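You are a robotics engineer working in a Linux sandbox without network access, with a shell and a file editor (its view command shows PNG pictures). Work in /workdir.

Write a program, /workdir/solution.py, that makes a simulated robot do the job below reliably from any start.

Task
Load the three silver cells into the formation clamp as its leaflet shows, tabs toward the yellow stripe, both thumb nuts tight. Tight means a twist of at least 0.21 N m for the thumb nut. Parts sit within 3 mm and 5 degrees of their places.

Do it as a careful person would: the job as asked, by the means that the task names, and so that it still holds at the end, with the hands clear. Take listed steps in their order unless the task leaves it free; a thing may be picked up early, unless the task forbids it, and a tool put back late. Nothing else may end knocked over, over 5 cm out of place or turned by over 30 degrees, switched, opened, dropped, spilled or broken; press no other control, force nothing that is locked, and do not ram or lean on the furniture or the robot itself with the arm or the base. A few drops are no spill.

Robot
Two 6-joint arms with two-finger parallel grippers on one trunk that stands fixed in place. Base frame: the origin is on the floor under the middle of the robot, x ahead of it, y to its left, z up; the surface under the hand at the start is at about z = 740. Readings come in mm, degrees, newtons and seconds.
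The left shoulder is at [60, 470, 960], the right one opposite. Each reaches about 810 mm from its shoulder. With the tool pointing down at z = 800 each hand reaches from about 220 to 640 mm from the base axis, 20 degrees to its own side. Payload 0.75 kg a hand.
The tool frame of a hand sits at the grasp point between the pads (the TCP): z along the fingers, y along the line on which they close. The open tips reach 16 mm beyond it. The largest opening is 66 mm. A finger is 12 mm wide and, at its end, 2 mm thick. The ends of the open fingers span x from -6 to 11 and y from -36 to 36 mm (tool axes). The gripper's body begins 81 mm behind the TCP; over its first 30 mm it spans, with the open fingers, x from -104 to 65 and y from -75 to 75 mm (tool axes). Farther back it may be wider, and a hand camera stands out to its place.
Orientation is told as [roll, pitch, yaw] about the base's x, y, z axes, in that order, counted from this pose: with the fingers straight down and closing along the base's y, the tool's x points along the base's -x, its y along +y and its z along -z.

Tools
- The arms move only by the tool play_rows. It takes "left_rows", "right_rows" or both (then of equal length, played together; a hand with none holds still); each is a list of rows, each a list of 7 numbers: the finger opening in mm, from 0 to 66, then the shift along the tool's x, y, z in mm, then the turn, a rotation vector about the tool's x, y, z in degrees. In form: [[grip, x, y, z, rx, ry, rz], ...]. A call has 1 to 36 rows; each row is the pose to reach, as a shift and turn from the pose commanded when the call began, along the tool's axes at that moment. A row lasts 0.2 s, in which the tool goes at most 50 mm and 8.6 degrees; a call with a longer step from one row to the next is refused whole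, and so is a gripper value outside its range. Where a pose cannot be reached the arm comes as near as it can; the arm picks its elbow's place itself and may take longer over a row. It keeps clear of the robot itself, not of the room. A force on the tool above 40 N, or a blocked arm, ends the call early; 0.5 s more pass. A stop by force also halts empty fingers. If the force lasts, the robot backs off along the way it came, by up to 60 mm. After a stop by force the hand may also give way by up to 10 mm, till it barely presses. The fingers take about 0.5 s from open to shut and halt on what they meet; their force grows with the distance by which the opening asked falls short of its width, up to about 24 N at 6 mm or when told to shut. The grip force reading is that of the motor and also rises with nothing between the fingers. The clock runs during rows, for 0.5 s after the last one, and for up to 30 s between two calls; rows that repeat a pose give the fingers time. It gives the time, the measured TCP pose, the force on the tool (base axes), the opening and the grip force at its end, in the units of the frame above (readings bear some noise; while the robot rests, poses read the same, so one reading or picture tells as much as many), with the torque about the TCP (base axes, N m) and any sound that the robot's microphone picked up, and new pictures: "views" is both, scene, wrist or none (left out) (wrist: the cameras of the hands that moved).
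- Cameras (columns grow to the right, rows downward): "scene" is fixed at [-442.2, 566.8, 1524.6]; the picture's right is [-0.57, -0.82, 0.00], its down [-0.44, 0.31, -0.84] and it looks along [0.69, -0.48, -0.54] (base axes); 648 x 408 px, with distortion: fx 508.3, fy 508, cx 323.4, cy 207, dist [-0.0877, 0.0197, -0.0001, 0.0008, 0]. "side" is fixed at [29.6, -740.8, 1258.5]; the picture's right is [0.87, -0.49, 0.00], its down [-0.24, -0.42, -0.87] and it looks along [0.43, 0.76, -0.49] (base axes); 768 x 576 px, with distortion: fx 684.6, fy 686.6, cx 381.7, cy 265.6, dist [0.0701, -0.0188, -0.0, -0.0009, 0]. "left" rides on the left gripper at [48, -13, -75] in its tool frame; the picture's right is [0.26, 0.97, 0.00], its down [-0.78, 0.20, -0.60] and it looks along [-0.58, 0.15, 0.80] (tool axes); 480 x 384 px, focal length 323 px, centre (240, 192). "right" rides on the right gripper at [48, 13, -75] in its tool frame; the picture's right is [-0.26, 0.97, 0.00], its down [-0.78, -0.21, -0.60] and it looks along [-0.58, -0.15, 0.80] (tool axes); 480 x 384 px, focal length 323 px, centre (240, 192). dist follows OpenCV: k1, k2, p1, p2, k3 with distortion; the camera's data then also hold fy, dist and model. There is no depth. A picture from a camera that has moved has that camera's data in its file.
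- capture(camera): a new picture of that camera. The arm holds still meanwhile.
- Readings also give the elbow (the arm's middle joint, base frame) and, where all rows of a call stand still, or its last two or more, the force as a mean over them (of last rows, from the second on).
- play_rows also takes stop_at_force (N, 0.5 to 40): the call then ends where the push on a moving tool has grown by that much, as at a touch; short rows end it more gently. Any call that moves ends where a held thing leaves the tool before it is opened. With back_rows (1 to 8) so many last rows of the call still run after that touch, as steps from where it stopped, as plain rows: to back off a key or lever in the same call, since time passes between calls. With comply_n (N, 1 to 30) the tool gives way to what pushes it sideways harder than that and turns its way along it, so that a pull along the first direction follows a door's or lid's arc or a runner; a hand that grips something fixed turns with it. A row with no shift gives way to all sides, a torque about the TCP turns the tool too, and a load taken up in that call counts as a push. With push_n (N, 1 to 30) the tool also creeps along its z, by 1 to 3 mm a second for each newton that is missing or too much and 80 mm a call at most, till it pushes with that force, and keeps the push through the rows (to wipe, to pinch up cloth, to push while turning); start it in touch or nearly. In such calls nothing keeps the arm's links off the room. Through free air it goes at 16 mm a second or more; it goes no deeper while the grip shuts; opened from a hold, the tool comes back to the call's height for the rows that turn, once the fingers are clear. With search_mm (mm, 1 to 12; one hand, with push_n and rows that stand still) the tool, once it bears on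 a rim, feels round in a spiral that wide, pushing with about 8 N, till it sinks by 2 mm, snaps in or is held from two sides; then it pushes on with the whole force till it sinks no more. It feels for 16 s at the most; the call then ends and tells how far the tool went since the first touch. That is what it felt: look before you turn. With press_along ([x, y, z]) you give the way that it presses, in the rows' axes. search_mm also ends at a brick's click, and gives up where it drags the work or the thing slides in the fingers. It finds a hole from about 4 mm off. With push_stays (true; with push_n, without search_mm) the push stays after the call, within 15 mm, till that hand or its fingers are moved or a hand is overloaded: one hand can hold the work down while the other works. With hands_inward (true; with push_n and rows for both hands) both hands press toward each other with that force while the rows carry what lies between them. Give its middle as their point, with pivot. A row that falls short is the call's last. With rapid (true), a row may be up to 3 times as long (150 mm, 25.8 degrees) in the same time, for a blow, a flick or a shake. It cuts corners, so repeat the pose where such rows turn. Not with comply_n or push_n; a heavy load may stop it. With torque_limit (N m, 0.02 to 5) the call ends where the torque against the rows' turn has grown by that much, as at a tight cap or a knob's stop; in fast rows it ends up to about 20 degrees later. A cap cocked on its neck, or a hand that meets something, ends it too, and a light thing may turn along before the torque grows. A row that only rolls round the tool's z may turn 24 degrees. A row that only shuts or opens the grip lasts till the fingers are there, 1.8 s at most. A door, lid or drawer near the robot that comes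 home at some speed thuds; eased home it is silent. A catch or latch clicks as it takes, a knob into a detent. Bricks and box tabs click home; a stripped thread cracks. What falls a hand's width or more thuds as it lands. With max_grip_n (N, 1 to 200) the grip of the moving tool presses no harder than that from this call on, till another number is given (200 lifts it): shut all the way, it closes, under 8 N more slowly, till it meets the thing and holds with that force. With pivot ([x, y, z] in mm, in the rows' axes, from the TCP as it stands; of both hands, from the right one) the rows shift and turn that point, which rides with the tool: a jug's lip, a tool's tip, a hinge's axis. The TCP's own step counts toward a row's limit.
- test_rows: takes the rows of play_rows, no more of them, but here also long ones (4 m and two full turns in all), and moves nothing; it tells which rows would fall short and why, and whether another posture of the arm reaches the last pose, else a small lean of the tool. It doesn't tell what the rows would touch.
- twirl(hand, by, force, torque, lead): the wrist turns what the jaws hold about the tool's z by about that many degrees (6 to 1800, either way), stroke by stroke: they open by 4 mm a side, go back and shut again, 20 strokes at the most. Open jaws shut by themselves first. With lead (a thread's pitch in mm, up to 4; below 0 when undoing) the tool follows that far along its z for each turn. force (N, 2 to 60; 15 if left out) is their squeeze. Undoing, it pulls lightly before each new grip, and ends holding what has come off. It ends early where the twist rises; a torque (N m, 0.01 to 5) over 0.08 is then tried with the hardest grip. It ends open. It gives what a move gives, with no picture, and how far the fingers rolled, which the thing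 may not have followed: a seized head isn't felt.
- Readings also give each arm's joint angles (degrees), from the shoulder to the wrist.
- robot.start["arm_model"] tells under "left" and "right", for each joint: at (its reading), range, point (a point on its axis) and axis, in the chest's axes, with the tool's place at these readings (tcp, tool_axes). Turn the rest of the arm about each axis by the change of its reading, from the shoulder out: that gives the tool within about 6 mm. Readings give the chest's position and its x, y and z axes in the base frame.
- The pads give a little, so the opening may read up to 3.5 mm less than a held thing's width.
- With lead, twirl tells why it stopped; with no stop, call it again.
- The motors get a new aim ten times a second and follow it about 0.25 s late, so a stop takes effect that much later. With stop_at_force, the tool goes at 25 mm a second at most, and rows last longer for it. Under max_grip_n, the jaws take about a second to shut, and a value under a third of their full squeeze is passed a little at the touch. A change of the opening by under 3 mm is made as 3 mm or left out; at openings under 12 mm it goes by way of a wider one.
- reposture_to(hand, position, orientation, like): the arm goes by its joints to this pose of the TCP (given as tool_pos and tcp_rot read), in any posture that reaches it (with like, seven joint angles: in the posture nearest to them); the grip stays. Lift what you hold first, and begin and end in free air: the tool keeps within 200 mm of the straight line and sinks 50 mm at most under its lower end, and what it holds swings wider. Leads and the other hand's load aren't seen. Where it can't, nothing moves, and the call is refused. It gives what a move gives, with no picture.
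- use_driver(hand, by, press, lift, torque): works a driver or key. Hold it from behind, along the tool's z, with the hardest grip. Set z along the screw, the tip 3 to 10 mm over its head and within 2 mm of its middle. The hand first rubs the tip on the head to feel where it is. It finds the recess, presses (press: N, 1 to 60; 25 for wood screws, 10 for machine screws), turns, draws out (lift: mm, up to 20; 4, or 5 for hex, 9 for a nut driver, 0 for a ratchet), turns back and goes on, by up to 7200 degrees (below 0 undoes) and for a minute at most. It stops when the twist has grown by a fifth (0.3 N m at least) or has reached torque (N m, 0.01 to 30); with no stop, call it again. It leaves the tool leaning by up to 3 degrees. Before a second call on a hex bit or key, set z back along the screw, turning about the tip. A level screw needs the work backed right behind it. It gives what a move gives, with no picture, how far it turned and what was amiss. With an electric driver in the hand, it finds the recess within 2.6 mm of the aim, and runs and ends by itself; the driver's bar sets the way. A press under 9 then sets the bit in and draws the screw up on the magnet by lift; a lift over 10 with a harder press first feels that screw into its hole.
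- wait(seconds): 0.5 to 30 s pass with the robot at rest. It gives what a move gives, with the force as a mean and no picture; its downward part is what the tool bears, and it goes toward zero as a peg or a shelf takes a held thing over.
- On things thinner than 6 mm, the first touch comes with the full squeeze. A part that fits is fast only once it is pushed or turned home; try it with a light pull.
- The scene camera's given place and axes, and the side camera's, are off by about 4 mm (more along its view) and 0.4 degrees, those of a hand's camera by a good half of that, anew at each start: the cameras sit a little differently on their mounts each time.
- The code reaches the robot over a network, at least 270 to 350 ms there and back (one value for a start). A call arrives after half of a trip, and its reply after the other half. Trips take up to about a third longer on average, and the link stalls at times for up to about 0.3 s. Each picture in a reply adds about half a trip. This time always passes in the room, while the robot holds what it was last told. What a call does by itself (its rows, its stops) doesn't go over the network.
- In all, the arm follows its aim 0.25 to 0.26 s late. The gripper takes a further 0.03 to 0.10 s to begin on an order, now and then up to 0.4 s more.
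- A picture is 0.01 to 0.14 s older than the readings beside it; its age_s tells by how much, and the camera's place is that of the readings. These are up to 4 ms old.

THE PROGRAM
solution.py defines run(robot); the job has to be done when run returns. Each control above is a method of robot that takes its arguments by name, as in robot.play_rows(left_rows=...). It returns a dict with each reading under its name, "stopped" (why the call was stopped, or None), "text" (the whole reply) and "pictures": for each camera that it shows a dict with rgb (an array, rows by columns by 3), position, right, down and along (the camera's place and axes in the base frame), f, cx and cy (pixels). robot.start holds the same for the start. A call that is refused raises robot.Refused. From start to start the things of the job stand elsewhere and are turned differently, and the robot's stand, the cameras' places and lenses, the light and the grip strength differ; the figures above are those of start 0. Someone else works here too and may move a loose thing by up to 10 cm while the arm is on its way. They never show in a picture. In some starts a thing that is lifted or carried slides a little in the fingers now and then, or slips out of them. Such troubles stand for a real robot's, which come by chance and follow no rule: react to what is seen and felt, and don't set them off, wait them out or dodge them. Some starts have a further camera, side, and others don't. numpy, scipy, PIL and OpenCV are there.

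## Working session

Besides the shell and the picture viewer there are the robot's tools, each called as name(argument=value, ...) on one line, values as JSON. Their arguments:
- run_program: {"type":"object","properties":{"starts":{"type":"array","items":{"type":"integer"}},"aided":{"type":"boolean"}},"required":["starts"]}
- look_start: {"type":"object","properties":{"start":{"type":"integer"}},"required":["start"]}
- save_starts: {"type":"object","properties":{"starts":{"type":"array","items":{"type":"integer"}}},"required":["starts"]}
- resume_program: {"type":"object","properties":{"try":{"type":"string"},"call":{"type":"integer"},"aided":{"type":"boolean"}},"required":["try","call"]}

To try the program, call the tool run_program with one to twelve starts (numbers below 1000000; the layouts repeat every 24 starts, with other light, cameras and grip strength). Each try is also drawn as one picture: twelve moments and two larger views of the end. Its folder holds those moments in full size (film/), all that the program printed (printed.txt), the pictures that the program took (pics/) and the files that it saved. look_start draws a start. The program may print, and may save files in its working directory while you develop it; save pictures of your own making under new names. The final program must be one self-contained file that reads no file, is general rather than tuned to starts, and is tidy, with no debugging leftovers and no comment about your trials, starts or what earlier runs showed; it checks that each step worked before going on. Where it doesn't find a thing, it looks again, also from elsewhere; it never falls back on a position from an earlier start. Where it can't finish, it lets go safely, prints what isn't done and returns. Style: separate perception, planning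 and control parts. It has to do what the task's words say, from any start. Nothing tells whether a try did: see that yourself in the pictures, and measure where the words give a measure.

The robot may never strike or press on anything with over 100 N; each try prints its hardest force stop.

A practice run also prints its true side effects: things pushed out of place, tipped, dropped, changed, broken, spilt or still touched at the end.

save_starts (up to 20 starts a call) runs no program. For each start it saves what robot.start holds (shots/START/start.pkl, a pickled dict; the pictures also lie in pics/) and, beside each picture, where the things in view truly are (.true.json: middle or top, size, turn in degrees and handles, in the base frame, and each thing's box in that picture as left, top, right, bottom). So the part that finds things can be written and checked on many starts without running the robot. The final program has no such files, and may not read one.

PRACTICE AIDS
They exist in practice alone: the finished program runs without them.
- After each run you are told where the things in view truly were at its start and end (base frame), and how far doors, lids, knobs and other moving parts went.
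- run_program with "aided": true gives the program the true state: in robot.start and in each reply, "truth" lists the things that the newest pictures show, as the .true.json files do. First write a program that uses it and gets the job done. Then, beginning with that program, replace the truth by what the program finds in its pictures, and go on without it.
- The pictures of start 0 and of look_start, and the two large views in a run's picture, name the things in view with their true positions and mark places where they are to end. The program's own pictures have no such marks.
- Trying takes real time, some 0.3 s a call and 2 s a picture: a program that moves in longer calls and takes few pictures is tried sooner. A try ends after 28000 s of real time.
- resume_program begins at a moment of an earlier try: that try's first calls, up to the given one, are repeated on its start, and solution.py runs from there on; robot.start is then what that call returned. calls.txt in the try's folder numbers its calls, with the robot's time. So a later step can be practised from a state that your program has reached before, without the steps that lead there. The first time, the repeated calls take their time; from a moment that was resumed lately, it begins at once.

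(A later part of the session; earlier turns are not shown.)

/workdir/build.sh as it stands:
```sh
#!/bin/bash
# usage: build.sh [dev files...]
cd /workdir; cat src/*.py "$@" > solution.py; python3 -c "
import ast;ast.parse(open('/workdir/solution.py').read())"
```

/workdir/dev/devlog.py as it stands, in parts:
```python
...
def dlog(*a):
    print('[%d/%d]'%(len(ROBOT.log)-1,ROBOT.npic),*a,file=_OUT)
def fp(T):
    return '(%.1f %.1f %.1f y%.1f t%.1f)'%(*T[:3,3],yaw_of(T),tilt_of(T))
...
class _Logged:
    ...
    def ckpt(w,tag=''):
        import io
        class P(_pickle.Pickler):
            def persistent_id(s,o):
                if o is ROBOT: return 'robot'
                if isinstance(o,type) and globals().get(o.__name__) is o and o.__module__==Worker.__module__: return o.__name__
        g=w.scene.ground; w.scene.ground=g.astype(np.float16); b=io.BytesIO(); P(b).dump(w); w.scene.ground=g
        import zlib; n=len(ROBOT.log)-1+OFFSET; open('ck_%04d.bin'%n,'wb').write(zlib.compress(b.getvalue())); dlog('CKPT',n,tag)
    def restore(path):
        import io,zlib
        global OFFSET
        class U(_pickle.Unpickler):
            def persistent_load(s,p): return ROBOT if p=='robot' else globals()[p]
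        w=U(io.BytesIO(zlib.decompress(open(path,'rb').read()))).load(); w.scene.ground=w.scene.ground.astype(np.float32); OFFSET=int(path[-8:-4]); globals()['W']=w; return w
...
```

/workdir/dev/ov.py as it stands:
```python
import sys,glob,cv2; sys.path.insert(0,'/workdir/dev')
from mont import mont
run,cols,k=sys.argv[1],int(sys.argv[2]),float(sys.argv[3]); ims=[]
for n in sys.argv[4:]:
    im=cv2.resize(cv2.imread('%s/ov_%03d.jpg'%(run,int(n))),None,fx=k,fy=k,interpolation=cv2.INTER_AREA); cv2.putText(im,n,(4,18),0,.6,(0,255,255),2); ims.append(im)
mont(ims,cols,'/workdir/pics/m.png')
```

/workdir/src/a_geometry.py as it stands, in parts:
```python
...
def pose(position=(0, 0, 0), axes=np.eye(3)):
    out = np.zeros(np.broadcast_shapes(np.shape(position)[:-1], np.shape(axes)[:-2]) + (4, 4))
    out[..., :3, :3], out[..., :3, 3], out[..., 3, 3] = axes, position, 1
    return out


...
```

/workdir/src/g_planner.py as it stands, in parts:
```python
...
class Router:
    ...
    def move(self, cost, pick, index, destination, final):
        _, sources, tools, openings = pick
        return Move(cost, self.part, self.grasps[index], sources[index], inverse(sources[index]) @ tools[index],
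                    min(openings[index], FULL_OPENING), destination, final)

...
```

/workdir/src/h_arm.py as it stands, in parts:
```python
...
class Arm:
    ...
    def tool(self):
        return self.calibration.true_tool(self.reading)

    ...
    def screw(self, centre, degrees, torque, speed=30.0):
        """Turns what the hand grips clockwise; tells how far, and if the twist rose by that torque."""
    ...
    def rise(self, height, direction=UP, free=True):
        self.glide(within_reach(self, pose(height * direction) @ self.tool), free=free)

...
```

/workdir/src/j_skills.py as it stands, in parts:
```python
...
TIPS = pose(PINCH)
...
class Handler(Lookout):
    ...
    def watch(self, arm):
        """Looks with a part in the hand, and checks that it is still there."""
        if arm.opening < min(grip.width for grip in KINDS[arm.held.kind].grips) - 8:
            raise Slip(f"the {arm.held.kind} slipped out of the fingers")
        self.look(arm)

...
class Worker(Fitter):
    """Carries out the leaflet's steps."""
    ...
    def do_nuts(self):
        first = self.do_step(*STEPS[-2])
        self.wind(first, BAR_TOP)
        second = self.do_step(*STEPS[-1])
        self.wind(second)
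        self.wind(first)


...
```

```bash
cd /workdir && grep "plan\|feel\|screw\|SETBACK\|STOP\|held\|discover.*nut\|stroke_for" runs/025_start12/log.txt | grep -v "^ " | cut -c1-200 | head -60
```

```text
[0/0] plan === nut right grip(0, 0, 9.5) lean 12 skew 0 cost 2.7 final True (-38.6 -307.1 -0.6 y150.8 t0.4) -> (0.7 68.6 100.0 y-15.2 t0.0) (0 calls)
[14/3]   held 55/58 change [-1.1, -1.1, -0.0] [0.2, -0.3, -0.1] open 28.5
[17/4]   held 46/50 change [-0.0, -0.1, -0.1] [0.2, 1.8, 0.0] open 28.5
[19/5]   held 44/46 change [-0.0, -0.0, 0.0] [0.1, 0.1, -0.0] open 28.5
[21/5] feel [-0.1, -0.3, 0.4] [-0.3, 0.2, -0.3] z=99.4 F=[2.5, 2.5, 3.5] (1 calls)
[22/6]   held 43/45 change [0.1, -0.0, -0.3] [-0.0, 1.1, -0.0] open 28.5
[23/6] screw (60, 0.25, 15) -> 60 False tips [-0.8, 0.3, 4.5] M=[0.12, -0.06, 0.12] open 28.5 (1 calls)
[26/7] !!! SETBACK the nut did not stay on its post
[33/10] discover 0.2s nut(-31.4 116.3 -0.0 y22.8 t0.0) 74/81
[33/10] plan === nut right grip(0, 0, 9.5) lean 12 skew 0 cost 2.8 final True (60.9 -295.2 -0.2 y-152.9 t0.2) -> (0.6 69.9 100.0 y-15.2 t0.0) (4 calls)
[42/13]   held 57/59 change [-1.2, -1.2, 0.9] [0.5, -2.9, -0.2] open 29.0
[44/14]   held 49/50 change [0.2, -0.1, 0.0] [0.5, 3.8, -0.4] open 29.0
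[46/15]   held 50/51 change [0.1, -0.0, -0.1] [0.1, 0.2, -0.3] open 29.0
[48/15] feel [-0.2, 0.5, 0.5] [-0.2, 0.4, -0.1] z=99.5 F=[2.6, 2.3, 3.7] (1 calls)
[49/16]   held 46/47 change [0.1, -0.0, -0.2] [0.2, 1.3, -0.2] open 29.0
[50/16] screw (60, 0.25, 15) -> 60 False tips [0.5, 1.7, 5.4] M=[0.12, -0.05, 0.13] open 29.0 (1 calls)
[53/17] !!! SETBACK the nut did not stay on its post
[119/47] plan === nut left grip(0, 0, 9.5) lean 4 skew 0 cost 7.9 final False (-32.3 120.4 -2.8 y-159.2 t0.1) -> (-165.0 55.0 0.0 y90.0 t0.0) (63 calls)
[133/50]   held 59/60 change [-2.4, 0.9, 4.0] [0.2, 4.0, -0.1] open 29.0
[135/51]   held 59/61 change [-0.3, -0.1, 0.4] [0.4, -0.5, -0.2] open 29.0
[202/79] plan === nut right grip(0, 0, 9.5) lean 12 skew 0 cost 2.9 final True (-166.4 58.3 -3.7 y25.7 t1.0) -> (0.8 70.8 100.0 y-15.2 t0.0) (61 calls)
[215/82]   held 40/63 change [-2.5, -0.8, 3.7] [-0.3, 0.2, -0.0] open 28.5
[217/83]   held 55/62 change [-0.1, -0.2, 0.3] [-0.5, 4.5, 0.0] open 28.5
[219/84]   held 51/54 change [-0.1, 0.0, 0.2] [0.0, -0.1, -0.2] open 28.5
[220/84] feel [-0.6, -1.1, -1.2] [-0.2, 0.4, 0.2] z=97.8 F=[-3.4, -3.7, 0.4] (1 calls)
[221/85]   held 45/48 change [0.0, -0.1, -0.1] [-0.2, 1.0, -0.1] open 28.5
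[222/85] screw (60, 0.25, 15) -> 60 False tips [-2.1, 1.8, 9.1] M=[-0.09, 0.16, 0.07] open 28.5 (1 calls)
[226/86] !!! SETBACK the nut did not stay on its post
[292/116] !!! SETBACK no nut was found within reach
```

```bash
cd /workdir && sed -n '/^\[21\/5\]/,/^\[27\//p' runs/025_start12/log.txt | cut -c1-260; python3 dev/ov.py runs/025_start12 3 0.5 5 6 7 16 17 86
```

```text
[21/5] feel [-0.1, -0.3, 0.4] [-0.3, 0.2, -0.3] z=99.4 F=[2.5, 2.5, 3.5] (1 calls)
[22/6]   held 43/45 change [0.1, -0.0, -0.3] [-0.0, 1.1, -0.0] open 28.5
[22/6] look r (-1 69 105) corr -0.0 0.2 0.0 boa 42/43 bas 16/16 pla 18/18 bar 26/31 nut 43/45 | bar(0.7 -0.0 83.4 y-0.2 t0.2) nut(0.6 68.8 99.6 y-15.5 t1.4)
[23/6] screw (60, 0.25, 15) -> 60 False tips [-0.8, 0.3, 4.5] M=[0.12, -0.06, 0.12] open 28.5 (1 calls)
[24/6] set_grip (44.0,) -> 43.5 f=0.1 (1 calls)
[25/6] glide [-0.8, 0.1, -1.0] [-0.2, 0.4, -0.3] (1 calls)
[26/7] look r (-1 70 133) corr 0.1 0.5 0.4 boa 31/31 bar 62/76 spr 19/19 nut 0/72 | bar(0.9 0.2 83.4 y-0.3 t0.3)
[26/7] discover 0.0s 
[26/7] !!! SETBACK the nut did not stay on its post
[27/7] set_grip (np.float64(44.0),) -> 43.5 f=0.0 (1 calls)
```

View /workdir/pics/m.png

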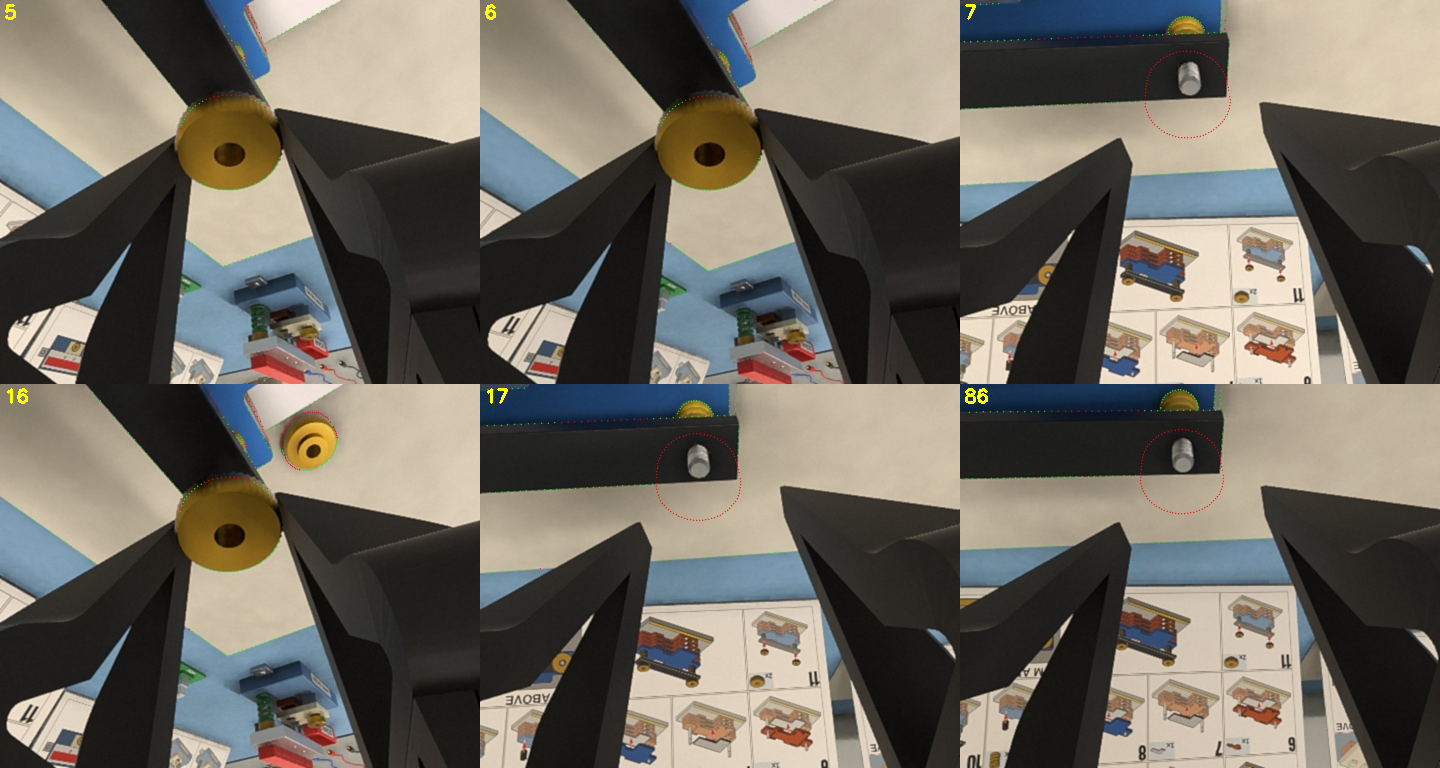

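```bash
cd /workdir && cat > dev/exp15.py <<'EOF'
def tr():
    t=ROBOT.log[-1][2].get('truth',[])
    return [(x['centre'],x['yaw'],x.get('tilt')) for x in t if 'thumb' in str(x) and x['centre'][2]>800 or 'spring' in str(x) and x['centre'][1]>-50]
def start_nut(self,move):
    arm,nut=move.grasp.arm,move.part
    ckpt(self,'entered')
    def st(tag): self.watch(arm); dlog('ST',tag,fp(nut.pose),'tips',fp(arm.tool@TIPS),tr(),arm.reply['right_wrist_force'])
    st('entered')
    for k in range(3):
        arm.screw(nut.pose[:3,3],20,0.25,15); st('turned')
    arm.rise(5,free=False); st('pulled')
    raise SystemExit
Worker.start_nut=start_nut
def run(robot):
    w=restore('/workdir/runs/021_start12/ck_0360.bin')
    try: w.do_nuts()
    except SystemExit: pass
EOF
./build.sh dev/exp15.py dev/devlog.py
```

```text
(no output)
```

resume_program(try="021_start12", call=360, aided=true)

```text
start 12: the program ran to its end; ended at 893 s after 32 calls; force stops 0; side effects: clamp nut0 is still touched; picture: runs/026_start12/film.png
truly, at the start (base frame, mm): cell carrier middle [307.0, 135.0, 754.0], turned -90.0 degrees; bare pouch cell middle [296.0, -255.0, 758.0], turned -90.0 degrees; cell carrier middle [415.0, 135.0, 754.0], turned -90.0 degrees; bare pouch cell middle [404.0, -255.0, 758.0], turned -90.0 degrees; cell carrier middle [571.0, 157.0, 754.0], turned -84.0 degrees; bare pouch cell middle [512.0, -255.0, 758.0], turned -90.0 degrees; pressure plate middle [576.0, -104.0, 752.0], turned -88.0 degrees; die spring middle [231.0, -85.0, 752.0], turned -167.0 degrees; die spring middle [594.0, -313.0, 752.0], turned 149.0 degrees; bridge bar middle [290.0, -80.0, 752.0], turned -90.0 degrees; thumb nut middle [397.0, -386.0, 755.0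], turned 31.0 degrees; thumb nut middle [496.0, -375.0, 755.0], turned 163.0 degrees; clamp base middle [421.0, -80.0, 800.0], turned -90.0 degrees; clamp kit board middle [415.0, -80.0, 748.0], turned -90.0 degrees; knurled nut middle [542.0, 400.0, 795.0], turned -90.0 degrees; stop bar middle [593.0, 400.0, 836.0], turned -90.0 degrees
truly, at the end (base frame, mm): cell carrier middle [424.0, -80.0, 769.0], turned -90.0 degrees; bare pouch cell middle [418.0, -78.0, 785.0], turned -90.0 degrees; cell carrier middle [424.0, -79.0, 781.0], turned -90.0 degrees; bare pouch cell middle [418.0, -80.0, 773.0], turned -90.0 degrees; cell carrier middle [424.0, -79.0, 793.0], turned -90.0 degrees; bare pouch cell middle [417.0, -78.0, 797.0], turned -90.0 degrees; pressure plate middle [424.0, -79.0, 804.0], turned -90.0 degrees; die spring middle [435.0, -9.0, 820.0], turned 103.0 degrees; die spring middle [436.0, -149.0, 820.0], turned -15.0 degrees; bridge bar middle [436.0, -79.0, 837.0], turned -90.0 degrees; thumb nut middle [434.0, -11.0, 864.0], turned 175.0 degrees; thumb nut middle [496.0, -375.0, 755.0], turned 163.0 degrees; clamp base middle [422.0, -79.0, 800.0], turned -90.0 degrees; clamp kit board middle [415.0, -80.0, 748.0], turned -90.0 degrees; clamp leaflet middle [751.0, -97.0, 873.0], turned -94.0 degrees; knurled nut middle [542.0, 400.0, 795.0], turned -90.0 degrees
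cpu 3
```

```bash
cd /workdir && grep "ST \|feel\|TEXT\|CKPT" runs/026_start12/log.txt | cut -c1-260
```

```text
[0/0] CKPT 360 ('nut', 70, 100.0)
[22/5] feel [-0.1, -1.4, 0.6] [-0.7, 0.3, 0.2] z=99.6 F=[0.6, 2.3, 4.0] (1 calls)
[23/6] CKPT 383 entered
[24/7] ST entered (1.2 68.6 99.8 y-15.0 t0.1) tips (0.2 69.7 105.3 y75.5 t166.0) [([435.0, -9.0, 820.0], 103.0, 0), ([435.0, -14.0, 858.0], -126.0, 5)] [0.6, 2.3, 4.0]
[26/8] ST turned (1.0 67.9 100.1 y-34.4 t1.1) tips (0.5 69.2 105.6 y54.8 t166.1) [([435.0, -9.0, 820.0], 103.0, 0), ([434.0, -14.0, 859.0], -146.0, 4)] [6.2, 6.6, -3.9]
[28/9] ST turned (2.0 68.4 99.4 y-54.2 t0.4) tips (1.4 69.4 105.4 y35.6 t166.0) [([435.0, -9.0, 820.0], 103.0, 0), ([433.0, -13.0, 858.0], -166.0, 5)] [-7.7, -10.5, 0.3]
[30/10] ST turned (2.7 67.7 99.0 y-74.1 t0.9) tips (2.3 68.9 105.2 y14.8 t166.3) [([435.0, -9.0, 820.0], 103.0, 0), ([434.0, -12.0, 859.0], 175.0, 4)] [-7.2, -9.2, 0.7]
[32/11] ST pulled (2.9 69.3 104.5 y-74.1 t1.6) tips (2.6 70.4 110.7 y16.4 t166.2) [([435.0, -9.0, 820.0], 103.0, 0), ([434.0, -11.0, 864.0], 175.0, 4)] [7.6, 9.1, -3.3]
```

```bash
cd /workdir; ls; wc -l src/*.py dev/*.py; cat build.sh; ls runs | tail -8
```

```text
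bak
build.sh
dev
dump.py
pics
runs
shots
solution.py
src
start0
   106 src/a_geometry.py
   303 src/b_models.py
   273 src/c_vision.py
   130 src/c_xsearch.py
    81 src/d_calibration.py
   114 src/e_scene.py
    72 src/f_kinematics.py
   317 src/g_planner.py
   241 src/h_arm.py
   107 src/i_worker.py
   325 src/j_skills.py
   107 dev/devlog.py
     7 dev/edit.py
    20 dev/exp1.py
     5 dev/exp10.py
    19 dev/exp11.py
    24 dev/exp12.py
    21 dev/exp13.py
     4 dev/exp14.py
    17 dev/exp15.py
    18 dev/exp2.py
    31 dev/exp3.py
    35 dev/exp4.py
    18 dev/exp5.py
     3 dev/exp6.py
     3 dev/exp7.py
    22 dev/exp8.py
    22 dev/exp9.py
    28 dev/geo.py
    25 dev/kin0.py
    31 dev/lib0.py
    24 dev/mont.py
     6 dev/ov.py
    28 dev/replay.py
    28 dev/shadow.py
    10 dev/shapes0.py
    43 dev/t1.py
    31 dev/t10.py
    16 dev/t2.py
    11 dev/t3.py
    13 dev/t4.py
    32 dev/t5.py
    28 dev/t6.py
    50 dev/t7.py
    29 dev/t7b.py
    14 dev/t8.py
    11 dev/t9.py
    29 dev/t_k.py
    14 dev/t_kit.py
    13 dev/t_kit2.py
    14 dev/t_lead.py
    15 dev/t_nut.py
     6 dev/t_paint.py
    33 dev/t_plan.py
    12 dev/t_plate.py
    32 dev/t_survey.py
     4 dev/t_view.py
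    13 dev/trk0.py
    14 dev/u1.py
    11 dev/u2.py
  3113 total
#!/bin/bash
# usage: build.sh [dev files...]
cd /workdir; cat src/*.py "$@" > solution.py; python3 -c "
import ast;ast.parse(open('/workdir/solution.py').read())"
021_start11
021_start12
021_start7
022_start12
023_start12
024_start12
025_start12
026_start12
```

```bash
cd /workdir; cat src/a_geometry.py src/b_models.py
```

```text
from dataclasses import dataclass
from itertools import product

import cv2
import numpy as np
from scipy.spatial.transform import Rotation

# ======================================================================
# Geometry (millimetres; poses are 4 x 4 matrices)
# ======================================================================

X_AXIS, Y_AXIS, UP = np.eye(3)
FINGERS_DOWN = np.diag([-1.0, 1.0, -1.0])


def pose(position=(0, 0, 0), axes=np.eye(3)):
    out = np.zeros(np.broadcast_shapes(np.shape(position)[:-1], np.shape(axes)[:-2]) + (4, 4))
    out[..., :3, :3], out[..., :3, 3], out[..., 3, 3] = axes, position, 1
    return out


def inverse(frame):
    return np.linalg.inv(frame)


def apply(frame, points):
    return np.asarray(points, float) @ frame[:3, :3].T + frame[:3, 3]


def unit(vector):
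    vector = np.asarray(vector, float)
    return vector / (np.linalg.norm(vector, axis=-1, keepdims=True) + 1e-12)


def rotation(vector):
    """Rotation matrices of rotation vectors in radians."""
    matrices = Rotation.from_rotvec(np.array(vector, float).reshape(-1, 3)).as_matrix()
    return matrices.reshape(np.shape(vector)[:-1] + (3, 3))


def rotation_vector(matrix):
    return Rotation.from_matrix(matrix).as_rotvec()


def turn(axis, degrees):
    return rotation(unit(axis) * np.radians(degrees)[..., None])


def orthonormal(matrix):
    left, _, right = np.linalg.svd(matrix)
    return left @ right


def swing(source, target):
    """Smallest rotation that takes one direction to another."""
    axis = np.cross(source, target)
    return rotation(unit(axis) * np.arctan2(np.linalg.norm(axis), np.dot(source, target)))


def angle_between(first, second):
    return np.degrees(np.arccos(np.clip(np.dot(unit(first), unit(second)), -1, 1)))


def flat_pose(x, y, z, yaw=0.0):
    return pose((x, y, z), turn(UP, yaw))


def yaw_of(frame):
    return np.degrees(np.arctan2(frame[1, 0] - frame[0, 1], frame[0, 0] + frame[1, 1]))


def tilt_of(frame):
    return angle_between(frame[:3, 2], UP)


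def raised(frame, height):
    return pose((0, 0, height)) @ frame


def nudged(frame, step):
    """The frame shifted by step[:3] and turned about its origin by step[3:], in outer axes."""
    return pose(frame[:3, 3] + step[:3], rotation(step[3:]) @ frame[:3, :3])


def difference(frame, reference):
    """The step for which nudged(reference, step) is the frame."""
    return np.r_[frame[:3, 3] - reference[:3, 3],
                 rotation_vector(frame[:3, :3] @ reference[:3, :3].T)]


def gap(frame, reference):
    """Distance in mm and angle in degrees between two frames."""
    step = difference(frame, reference)
    return np.linalg.norm(step[:3]), np.degrees(np.linalg.norm(step[3:]))


def shortened(vector, length):
    return vector * min(1.0, length / (np.linalg.norm(vector) + 1e-9))


def information(shift, degrees):
    """Inverse covariance of a pose from its spreads along and about the three axes."""
    spread = np.r_[np.broadcast_to(shift, 3), np.radians(np.broadcast_to(degrees, 3))]
    return np.diag(1 / spread ** 2)


# ======================================================================
# Shapes of the kit. A part's frame is the one it has in the clamp: x away
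# from the stripe, y along the posts' line, the origin under its middle.
# ======================================================================


def rectangle(x0, x1, y0, y1):
    return np.array([(x0, y0), (x1, y0), (x1, y1), (x0, y1)], float)


def circle(x, y, radius, corners=32):
    angles = np.arange(corners) * 2 * np.pi / corners
    return np.c_[x + radius * np.cos(angles), y + radius * np.sin(angles)]


def rounded(corners, radius):
    """A right-angled outline with its corners rounded."""
    corners, out = np.array(corners, float), []
    for before, here, after in zip(np.roll(corners, 1, 0), corners, np.roll(corners, -1, 0)):
        back, ahead = unit(before - here), unit(after - here)
        out += [here + radius * (back * (1 - np.sin(a)) + ahead * (1 - np.cos(a)))
                for a in np.linspace(0, np.pi / 2, 4)]
    return np.array(out)


def along_outline(outline, spacing):
    """Evenly spaced points of a closed outline, with the normals to their right."""
    steps = np.roll(outline, -1, 0) - outline
    ends = np.cumsum(np.linalg.norm(steps, axis=1))
    count = max(12, int(ends[-1] / spacing))
    marks = (np.arange(count) + 0.5) * ends[-1] / count
    side = np.searchsorted(ends, marks)
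    heading = unit(steps[side])
    points = np.roll(outline, -1, 0)[side] - heading * (ends[side] - marks)[:, None]
    return points, np.c_[heading[:, 1], -heading[:, 0]]


class Prism:
    """An anticlockwise outline, with holes, between two heights.

    edges says what the camera can follow: "silhouette", "top" (the upper rim alone),
    "flanks" (the two sides of a cylinder), "round" (silhouette and flanks) or "none".
    """

    def __init__(self, outline, low, high, paint=None, edges="silhouette", holes=(), spacing=2.5):
        self.outline, self.holes = np.array(outline, float), list(holes)
        self.low, self.high, self.paint, self.edges = low, high, paint, edges
        rings = [along_outline(self.outline, spacing)]
        rings += [along_outline(hole[::-1], 1.5) for hole in self.holes]
        self.rim, self.normals = (np.vstack(column) for column in zip(*rings))
        self.corner = self.outline.min(0) - 2
        size = np.ptp(self.outline, axis=0) + 4
        self.grain = max(0.25, size.max() / 700)
        self.plan = np.zeros((size / self.grain).astype(int)[::-1] + 1, np.uint8)
        for ring, value in [(self.outline, 1)] + [(hole, 0) for hole in self.holes]:
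            cells = np.round((ring - self.corner) / self.grain * 16).astype(np.int32)
            cv2.fillPoly(self.plan, [cells], value, shift=4)
        self.depth = (cv2.distanceTransform(self.plan, cv2.DIST_L2, 5)
                      - cv2.distanceTransform(1 - self.plan, cv2.DIST_L2, 5)) * self.grain

    def depth_at(self, points):
        """How far inside the outline the points lie in plan; below zero outside it."""
        cells = (points[..., :2] - self.corner) / self.grain
        inside = np.clip(cells, 0, np.array(self.plan.shape[::-1]) - 1)
        index = np.round(inside).astype(int)
        return (self.depth[index[..., 1], index[..., 0]]
                - np.linalg.norm(cells - inside, axis=-1) * self.grain)

    def distance(self, points):
        """Distance of points from the solid; below zero inside it."""
        beside = -self.depth_at(points)
        beyond = np.maximum(self.low - points[..., 2], points[..., 2] - self.high)
        return (np.hypot(np.maximum(beside, 0), np.maximum(beyond, 0))
                + np.minimum(np.maximum(beside, beyond), 0))

    def hides(self, eye, points, margin):
        """Which points the solid, widened by the margin, hides from the eye."""
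        rays = points - eye
        rays[np.abs(rays) < 1e-6] = 1e-6
        lower = np.r_[self.outline.min(0) - max(margin, 0), self.low + 0.2]
        upper = np.r_[self.outline.max(0) + max(margin, 0), self.high - 0.2]
        first, second = (lower - eye) / rays, (upper - eye) / rays
        enter = np.maximum(np.minimum(first, second).max(1), 0)
        leave = np.minimum(np.maximum(first, second).min(1), 1)
        hit = enter < leave
        if hit.any():
            stations = enter[hit, None] + (leave - enter)[hit, None] * np.linspace(0, 1, 7)
            hit[hit] = (self.depth_at(eye + stations[..., None] * rays[hit, None]) > -margin).any(1)
        return hit

    def visible_edges(self, eye):
        """Points, tangents and outward directions of the edges that show from the eye."""
        pieces = [np.zeros((3, 0, 3))]
        if self.edges in ("silhouette", "top", "round"):
            near, far = self.high, self.low
            if eye[2] < (self.low + self.high) / 2:
                near, far = far, near
            facing = ((eye[:2] - self.rim) * self.normals).sum(1) > 0
            facing &= self.edges != "top"
            outward = np.c_[self.normals, np.zeros(len(self.rim))]
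            pieces.append([np.c_[self.rim, np.where(facing, far, near)],
                           np.cross(UP, outward), outward])
        if self.edges in ("flanks", "round"):
            middle = self.outline.mean(0)
            radius = np.linalg.norm(self.outline[0] - middle)
            toward = eye[:2] - middle
            spread = np.arccos(min(1.0, radius / (np.linalg.norm(toward) + 1e-9)))
            heights = np.arange(self.low + 1, self.high - 0.5, 2.0)
            for side in (-spread, spread) if spread > 0.6 else ():
                angle = np.arctan2(toward[1], toward[0]) + side
                outward = np.tile([np.cos(angle), np.sin(angle), 0], (len(heights), 1))
                pieces.append([np.c_[middle + radius * outward[:, :2], heights],
                               np.tile(UP, (len(heights), 1)), outward])
        return np.concatenate(pieces, axis=1)


# The kit's frame lies on top of the kit board, between the posts of the clamp as laid out.
BOARD_HEIGHT = 748.0
TABLE_LEVEL = -8.0
BASE_TOP = 14.0
STUB_FOOT = 90.0
POST_TOP = 104.0
THREAD_START = 100.0
PITCH = 1.25
POSTS_Y = (-70.0, 70.0)
WAIST_Y = -12.0

BOARD = Prism(rectangle(-190, 150, -320, 320), TABLE_LEVEL, 0, "board", spacing=6)
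BASE = Prism(rectangle(-62, 34, -95, 95), 0, BASE_TOP, "steel", "top")
STRIPE = Prism(rectangle(-61, -52, -90, 90), BASE_TOP, BASE_TOP + 0.01, "yellow", "top")
POSTS = [Prism(circle(0, y, radius), low, high, None, "flanks")
         for y in POSTS_Y for radius, low, high in ((3.5, BASE_TOP, STUB_FOOT), (4, STUB_FOOT, POST_TOP - 1))]
RESTS = [Prism(rectangle(x - 20, x + 20, y - 3, y + 3), 0, 8, None, "none")
         for x in (-120, -12, 96) for y in (-213, -137)]

BORES = [circle(0, y, 4.5) for y in POSTS_Y]
TRAY_OUTLINE = rounded([
    (-16, -86), (16, -86), (16, -57), (26, -57), (26, -27), (16.5, -27), (16.5, 3), (26, 3),
    (26, 57), (16, 57), (16, 86), (-16, 86), (-16, 57), (-50, 57), (-50, 3), (-16.5, 3),
    (-16.5, -27), (-26, -27), (-26, -57), (-16, -57)], 3)
FENCES = [(-13, 13, -53, -50), (-37, 13, 50, 53), (-22, -19, -47, -31), (19, 22, -47, -31),
          (19, 22, 25, 46), (-39, -26, 7, 10), (-47, -44, 28, 35)]
CELL_OUTLINE = rounded([(-18, -49), (18, -49), (18, 49), (-43, 49), (-43, 11), (-18, 11)], 1.5)

SHAPES = {
    "board": [BOARD] + RESTS,
    "base": [BASE, STRIPE] + POSTS,
    "carrier": [Prism(TRAY_OUTLINE, 0, 8, "orange", holes=BORES)]
    + [Prism(rectangle(*fence), 8, 11, None, "none") for fence in FENCES],
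    "cell": [Prism(CELL_OUTLINE, 1.8, 2.8, "steel", spacing=2)]
    + [Prism(rectangle(-56, -43, y - 3.5, y + 3.5), 1.7, 2.3, None, "none") for y in (20, 41.5)],
    "plate": [Prism(TRAY_OUTLINE, 0, 8, "blue", "top", holes=BORES)],
    "spring": [Prism(circle(0, 0, 8.6), 1, 24, "yellow", "round", spacing=1.2)],
    "bar": [Prism(rectangle(-12, 12, -86, 86), 0, 8, "black", holes=BORES)],
    "nut": [Prism(circle(0, 0, 15), 5, 14, "yellow", "round", spacing=1.2),
            Prism(circle(0, 0, 8), 0, 5, "yellow", "round", spacing=1.5)],
}


@dataclass(frozen=True)
class Grip:
    """Where a part can be pinched: across that width, along x at yaw 90 and along y at yaw 0."""
    point: tuple
    width: float
    yaw: float = 90
    cost: float = 0
    final: bool = True


@dataclass(frozen=True)
class Kind:
    """How many there are of a part, and how it is held: depth is from grip point to finger tips."""
    count: int
    height: float
    span: float
    grips: tuple
    depth: float = 3.5
    squeeze: float = 200
    round: bool = False

    @property
    def middle(self):
        return self.height / 2 * UP


TRAY_GRIPS = (Grip((0, WAIST_Y, 4.5), 33), Grip((-37, 30, 4.5), 54, 0, cost=1.5),
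              Grip((0, -72, 4.5), 32, cost=10, final=False), Grip((0, 72, 4.5), 32, cost=10, final=False))
KINDS = {
    "carrier": Kind(3, 8, 70, TRAY_GRIPS),
    "cell": Kind(3, 4, 45, (Grip((0, WAIST_Y, 2), 36), Grip((-31, 30, 2), 38, 0, 3, False)), squeeze=12),
    "plate": Kind(1, 8, 70, TRAY_GRIPS),
    "spring": Kind(2, 25, 0, (Grip((0, 0, 14), 17.5),), depth=5, round=True),
    "bar": Kind(1, 8, 70, (Grip((0, 0, 4.5), 24), Grip((0, -20, 4.5), 24, cost=2), Grip((0, 20, 4.5), 24, cost=2))),
    "nut": Kind(2, 14, 0, (Grip((0, 0, 9.5), 30),), depth=5, round=True),
}


def surface_points(solids, spacing):
    """Points spread over the solids' faces."""
    out = []
    for solid in solids:
        low, high = solid.outline.min(0), solid.outline.max(0)
        grid = np.mgrid[low[0]:high[0]:spacing, low[1]:high[1]:spacing].reshape(2, -1).T
        grid = grid[solid.depth_at(grid) > 0.5]
        rim = along_outline(solid.outline, spacing)[0]
        out += [np.insert(grid, 2, z, 1) for z in (solid.low, solid.high)]
        for z in np.linspace(solid.low, solid.high, 2 + int((solid.high - solid.low) / spacing)):
            out.append(np.insert(rim, 2, z, 1))
    return np.vstack(out)


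def thinned(points, count):
    return points[::max(1, len(points) // count)]


SKINS = {kind: surface_points(solids, 1.3) for kind, solids in SHAPES.items()}


@dataclass(eq=False)
class Thing:
    """A rigid thing, where it is believed to be, and how firmly (None: for certain)."""
    kind: str
    pose: np.ndarray
    firmness: np.ndarray = None
    placed: bool = False
    expected: int = 0
    matched: int = 0

    @property
    def solids(self):
        return SHAPES[self.kind]

    @property
    def agreement(self):
        return self.matched / max(self.expected, 1)


# The hand, in tool axes. Across a finger, y is counted outward from its pad.
FULL_OPENING = 66.0
PINCH = np.array([3.5, 0.0, 16.1])
FINGER_SECTIONS = np.array([  # z, x from, x to, y from, y to
    (-81, -20.0, 20.0, 4.0, 29.0), (-58, -27.4, 27.0, 7.1, 29.0), (-46, -23.2, 27.0, 6.0, 25.0),
    (-36, -19.7, 18.3, 5.0, 25.5), (-20, -14.1, 15.6, 3.4, 18.3), (16.1, -1.4, 8.4, 0.0, 2.3)])
FINGER_EDGES = np.array([[(-19.4, 4.9, -35), (-1.4, 0, 16.1)], [(-1.4, 0, 16.1), (8.4, 0, 16.1)],
                         [(8.4, 2.3, 16.1), (11.6, 9.3, 0)]])
HAND_BOXES = np.array([  # lower and upper corners
    [(-22, -75, -110), (22, 75, -80)], [(20, -25, -97), (65, 25, -72)],
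    [(-104, -24, -140), (-54, 24, -92)], [(-60, -24, -140), (0, 24, -110)],
    [(-30, -35, -230), (30, 35, -105)]], float)


def finger_corners(opening, side):
    """The four corners of each section of one finger."""
    return np.array([[(x, side * (opening / 2 + y), z) for x in (x0, x1) for y in (y0, y1)]
                     for z, x0, x1, y0, y1 in FINGER_SECTIONS])


class Relief:
    """The height of the work area, cell by cell."""
    GRAIN = 2.0
    CORNER = np.array([-360.0, -700.0])
    SIZE = np.array([400, 700])

    def __init__(self, things, ground=TABLE_LEVEL):
        self.heights = np.zeros(self.SIZE, np.float32) + ground
        for thing in things:
            points = apply(thing.pose, SKINS[thing.kind])
            np.maximum.at(self.heights, self.cells(points), points[:, 2])
        self.spread = {0: self.heights}

    @classmethod
    def grid(cls, height):
        """The middles of all cells, at one height."""
        cells = np.indices(cls.SIZE).transpose(1, 2, 0)
        return np.insert(cls.CORNER + (cells + 0.5) * cls.GRAIN, 2, height, 2)

    def cells(self, points):
        cells = np.clip(((points[..., :2] - self.CORNER) / self.GRAIN).astype(int), 0, self.SIZE - 1)
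        return cells[..., 0], cells[..., 1]

    def under(self, points, radius=0):
        """The greatest height within that radius of each point."""
        if radius not in self.spread:
            width = 2 * round(radius / self.GRAIN) + 1
            disc = cv2.getStructuringElement(cv2.MORPH_ELLIPSE, (width, width))
            self.spread[radius] = cv2.dilate(self.heights, disc)
        return self.spread[radius][self.cells(points)]

    def laid(self, kind, frame):
        """The pose in which a part, let down from that pose without turning, bears on something."""
        points = apply(frame, SKINS[kind])
        return raised(frame, np.percentile(self.under(points) - points[:, 2], 97))

    def settled(self, kind, frame):
        """The pose in which a part, let down from that pose and free to tip, lies lowest."""
        middle = apply(frame, KINDS[kind].middle)
        tips = rotation(np.radians(np.mgrid[-48:49:4, -48:49:4, 0:1].reshape(3, -1).T))
        points = (apply(frame, thinned(SKINS[kind], 1500)) - middle) @ tips.transpose(0, 2, 1)
        heights = (self.under(points + middle) - points[..., 2]).max(1)
        best = heights.argmin()
        return pose((*middle[:2], heights[best]), tips[best]) @ pose(-middle) @ frame
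```

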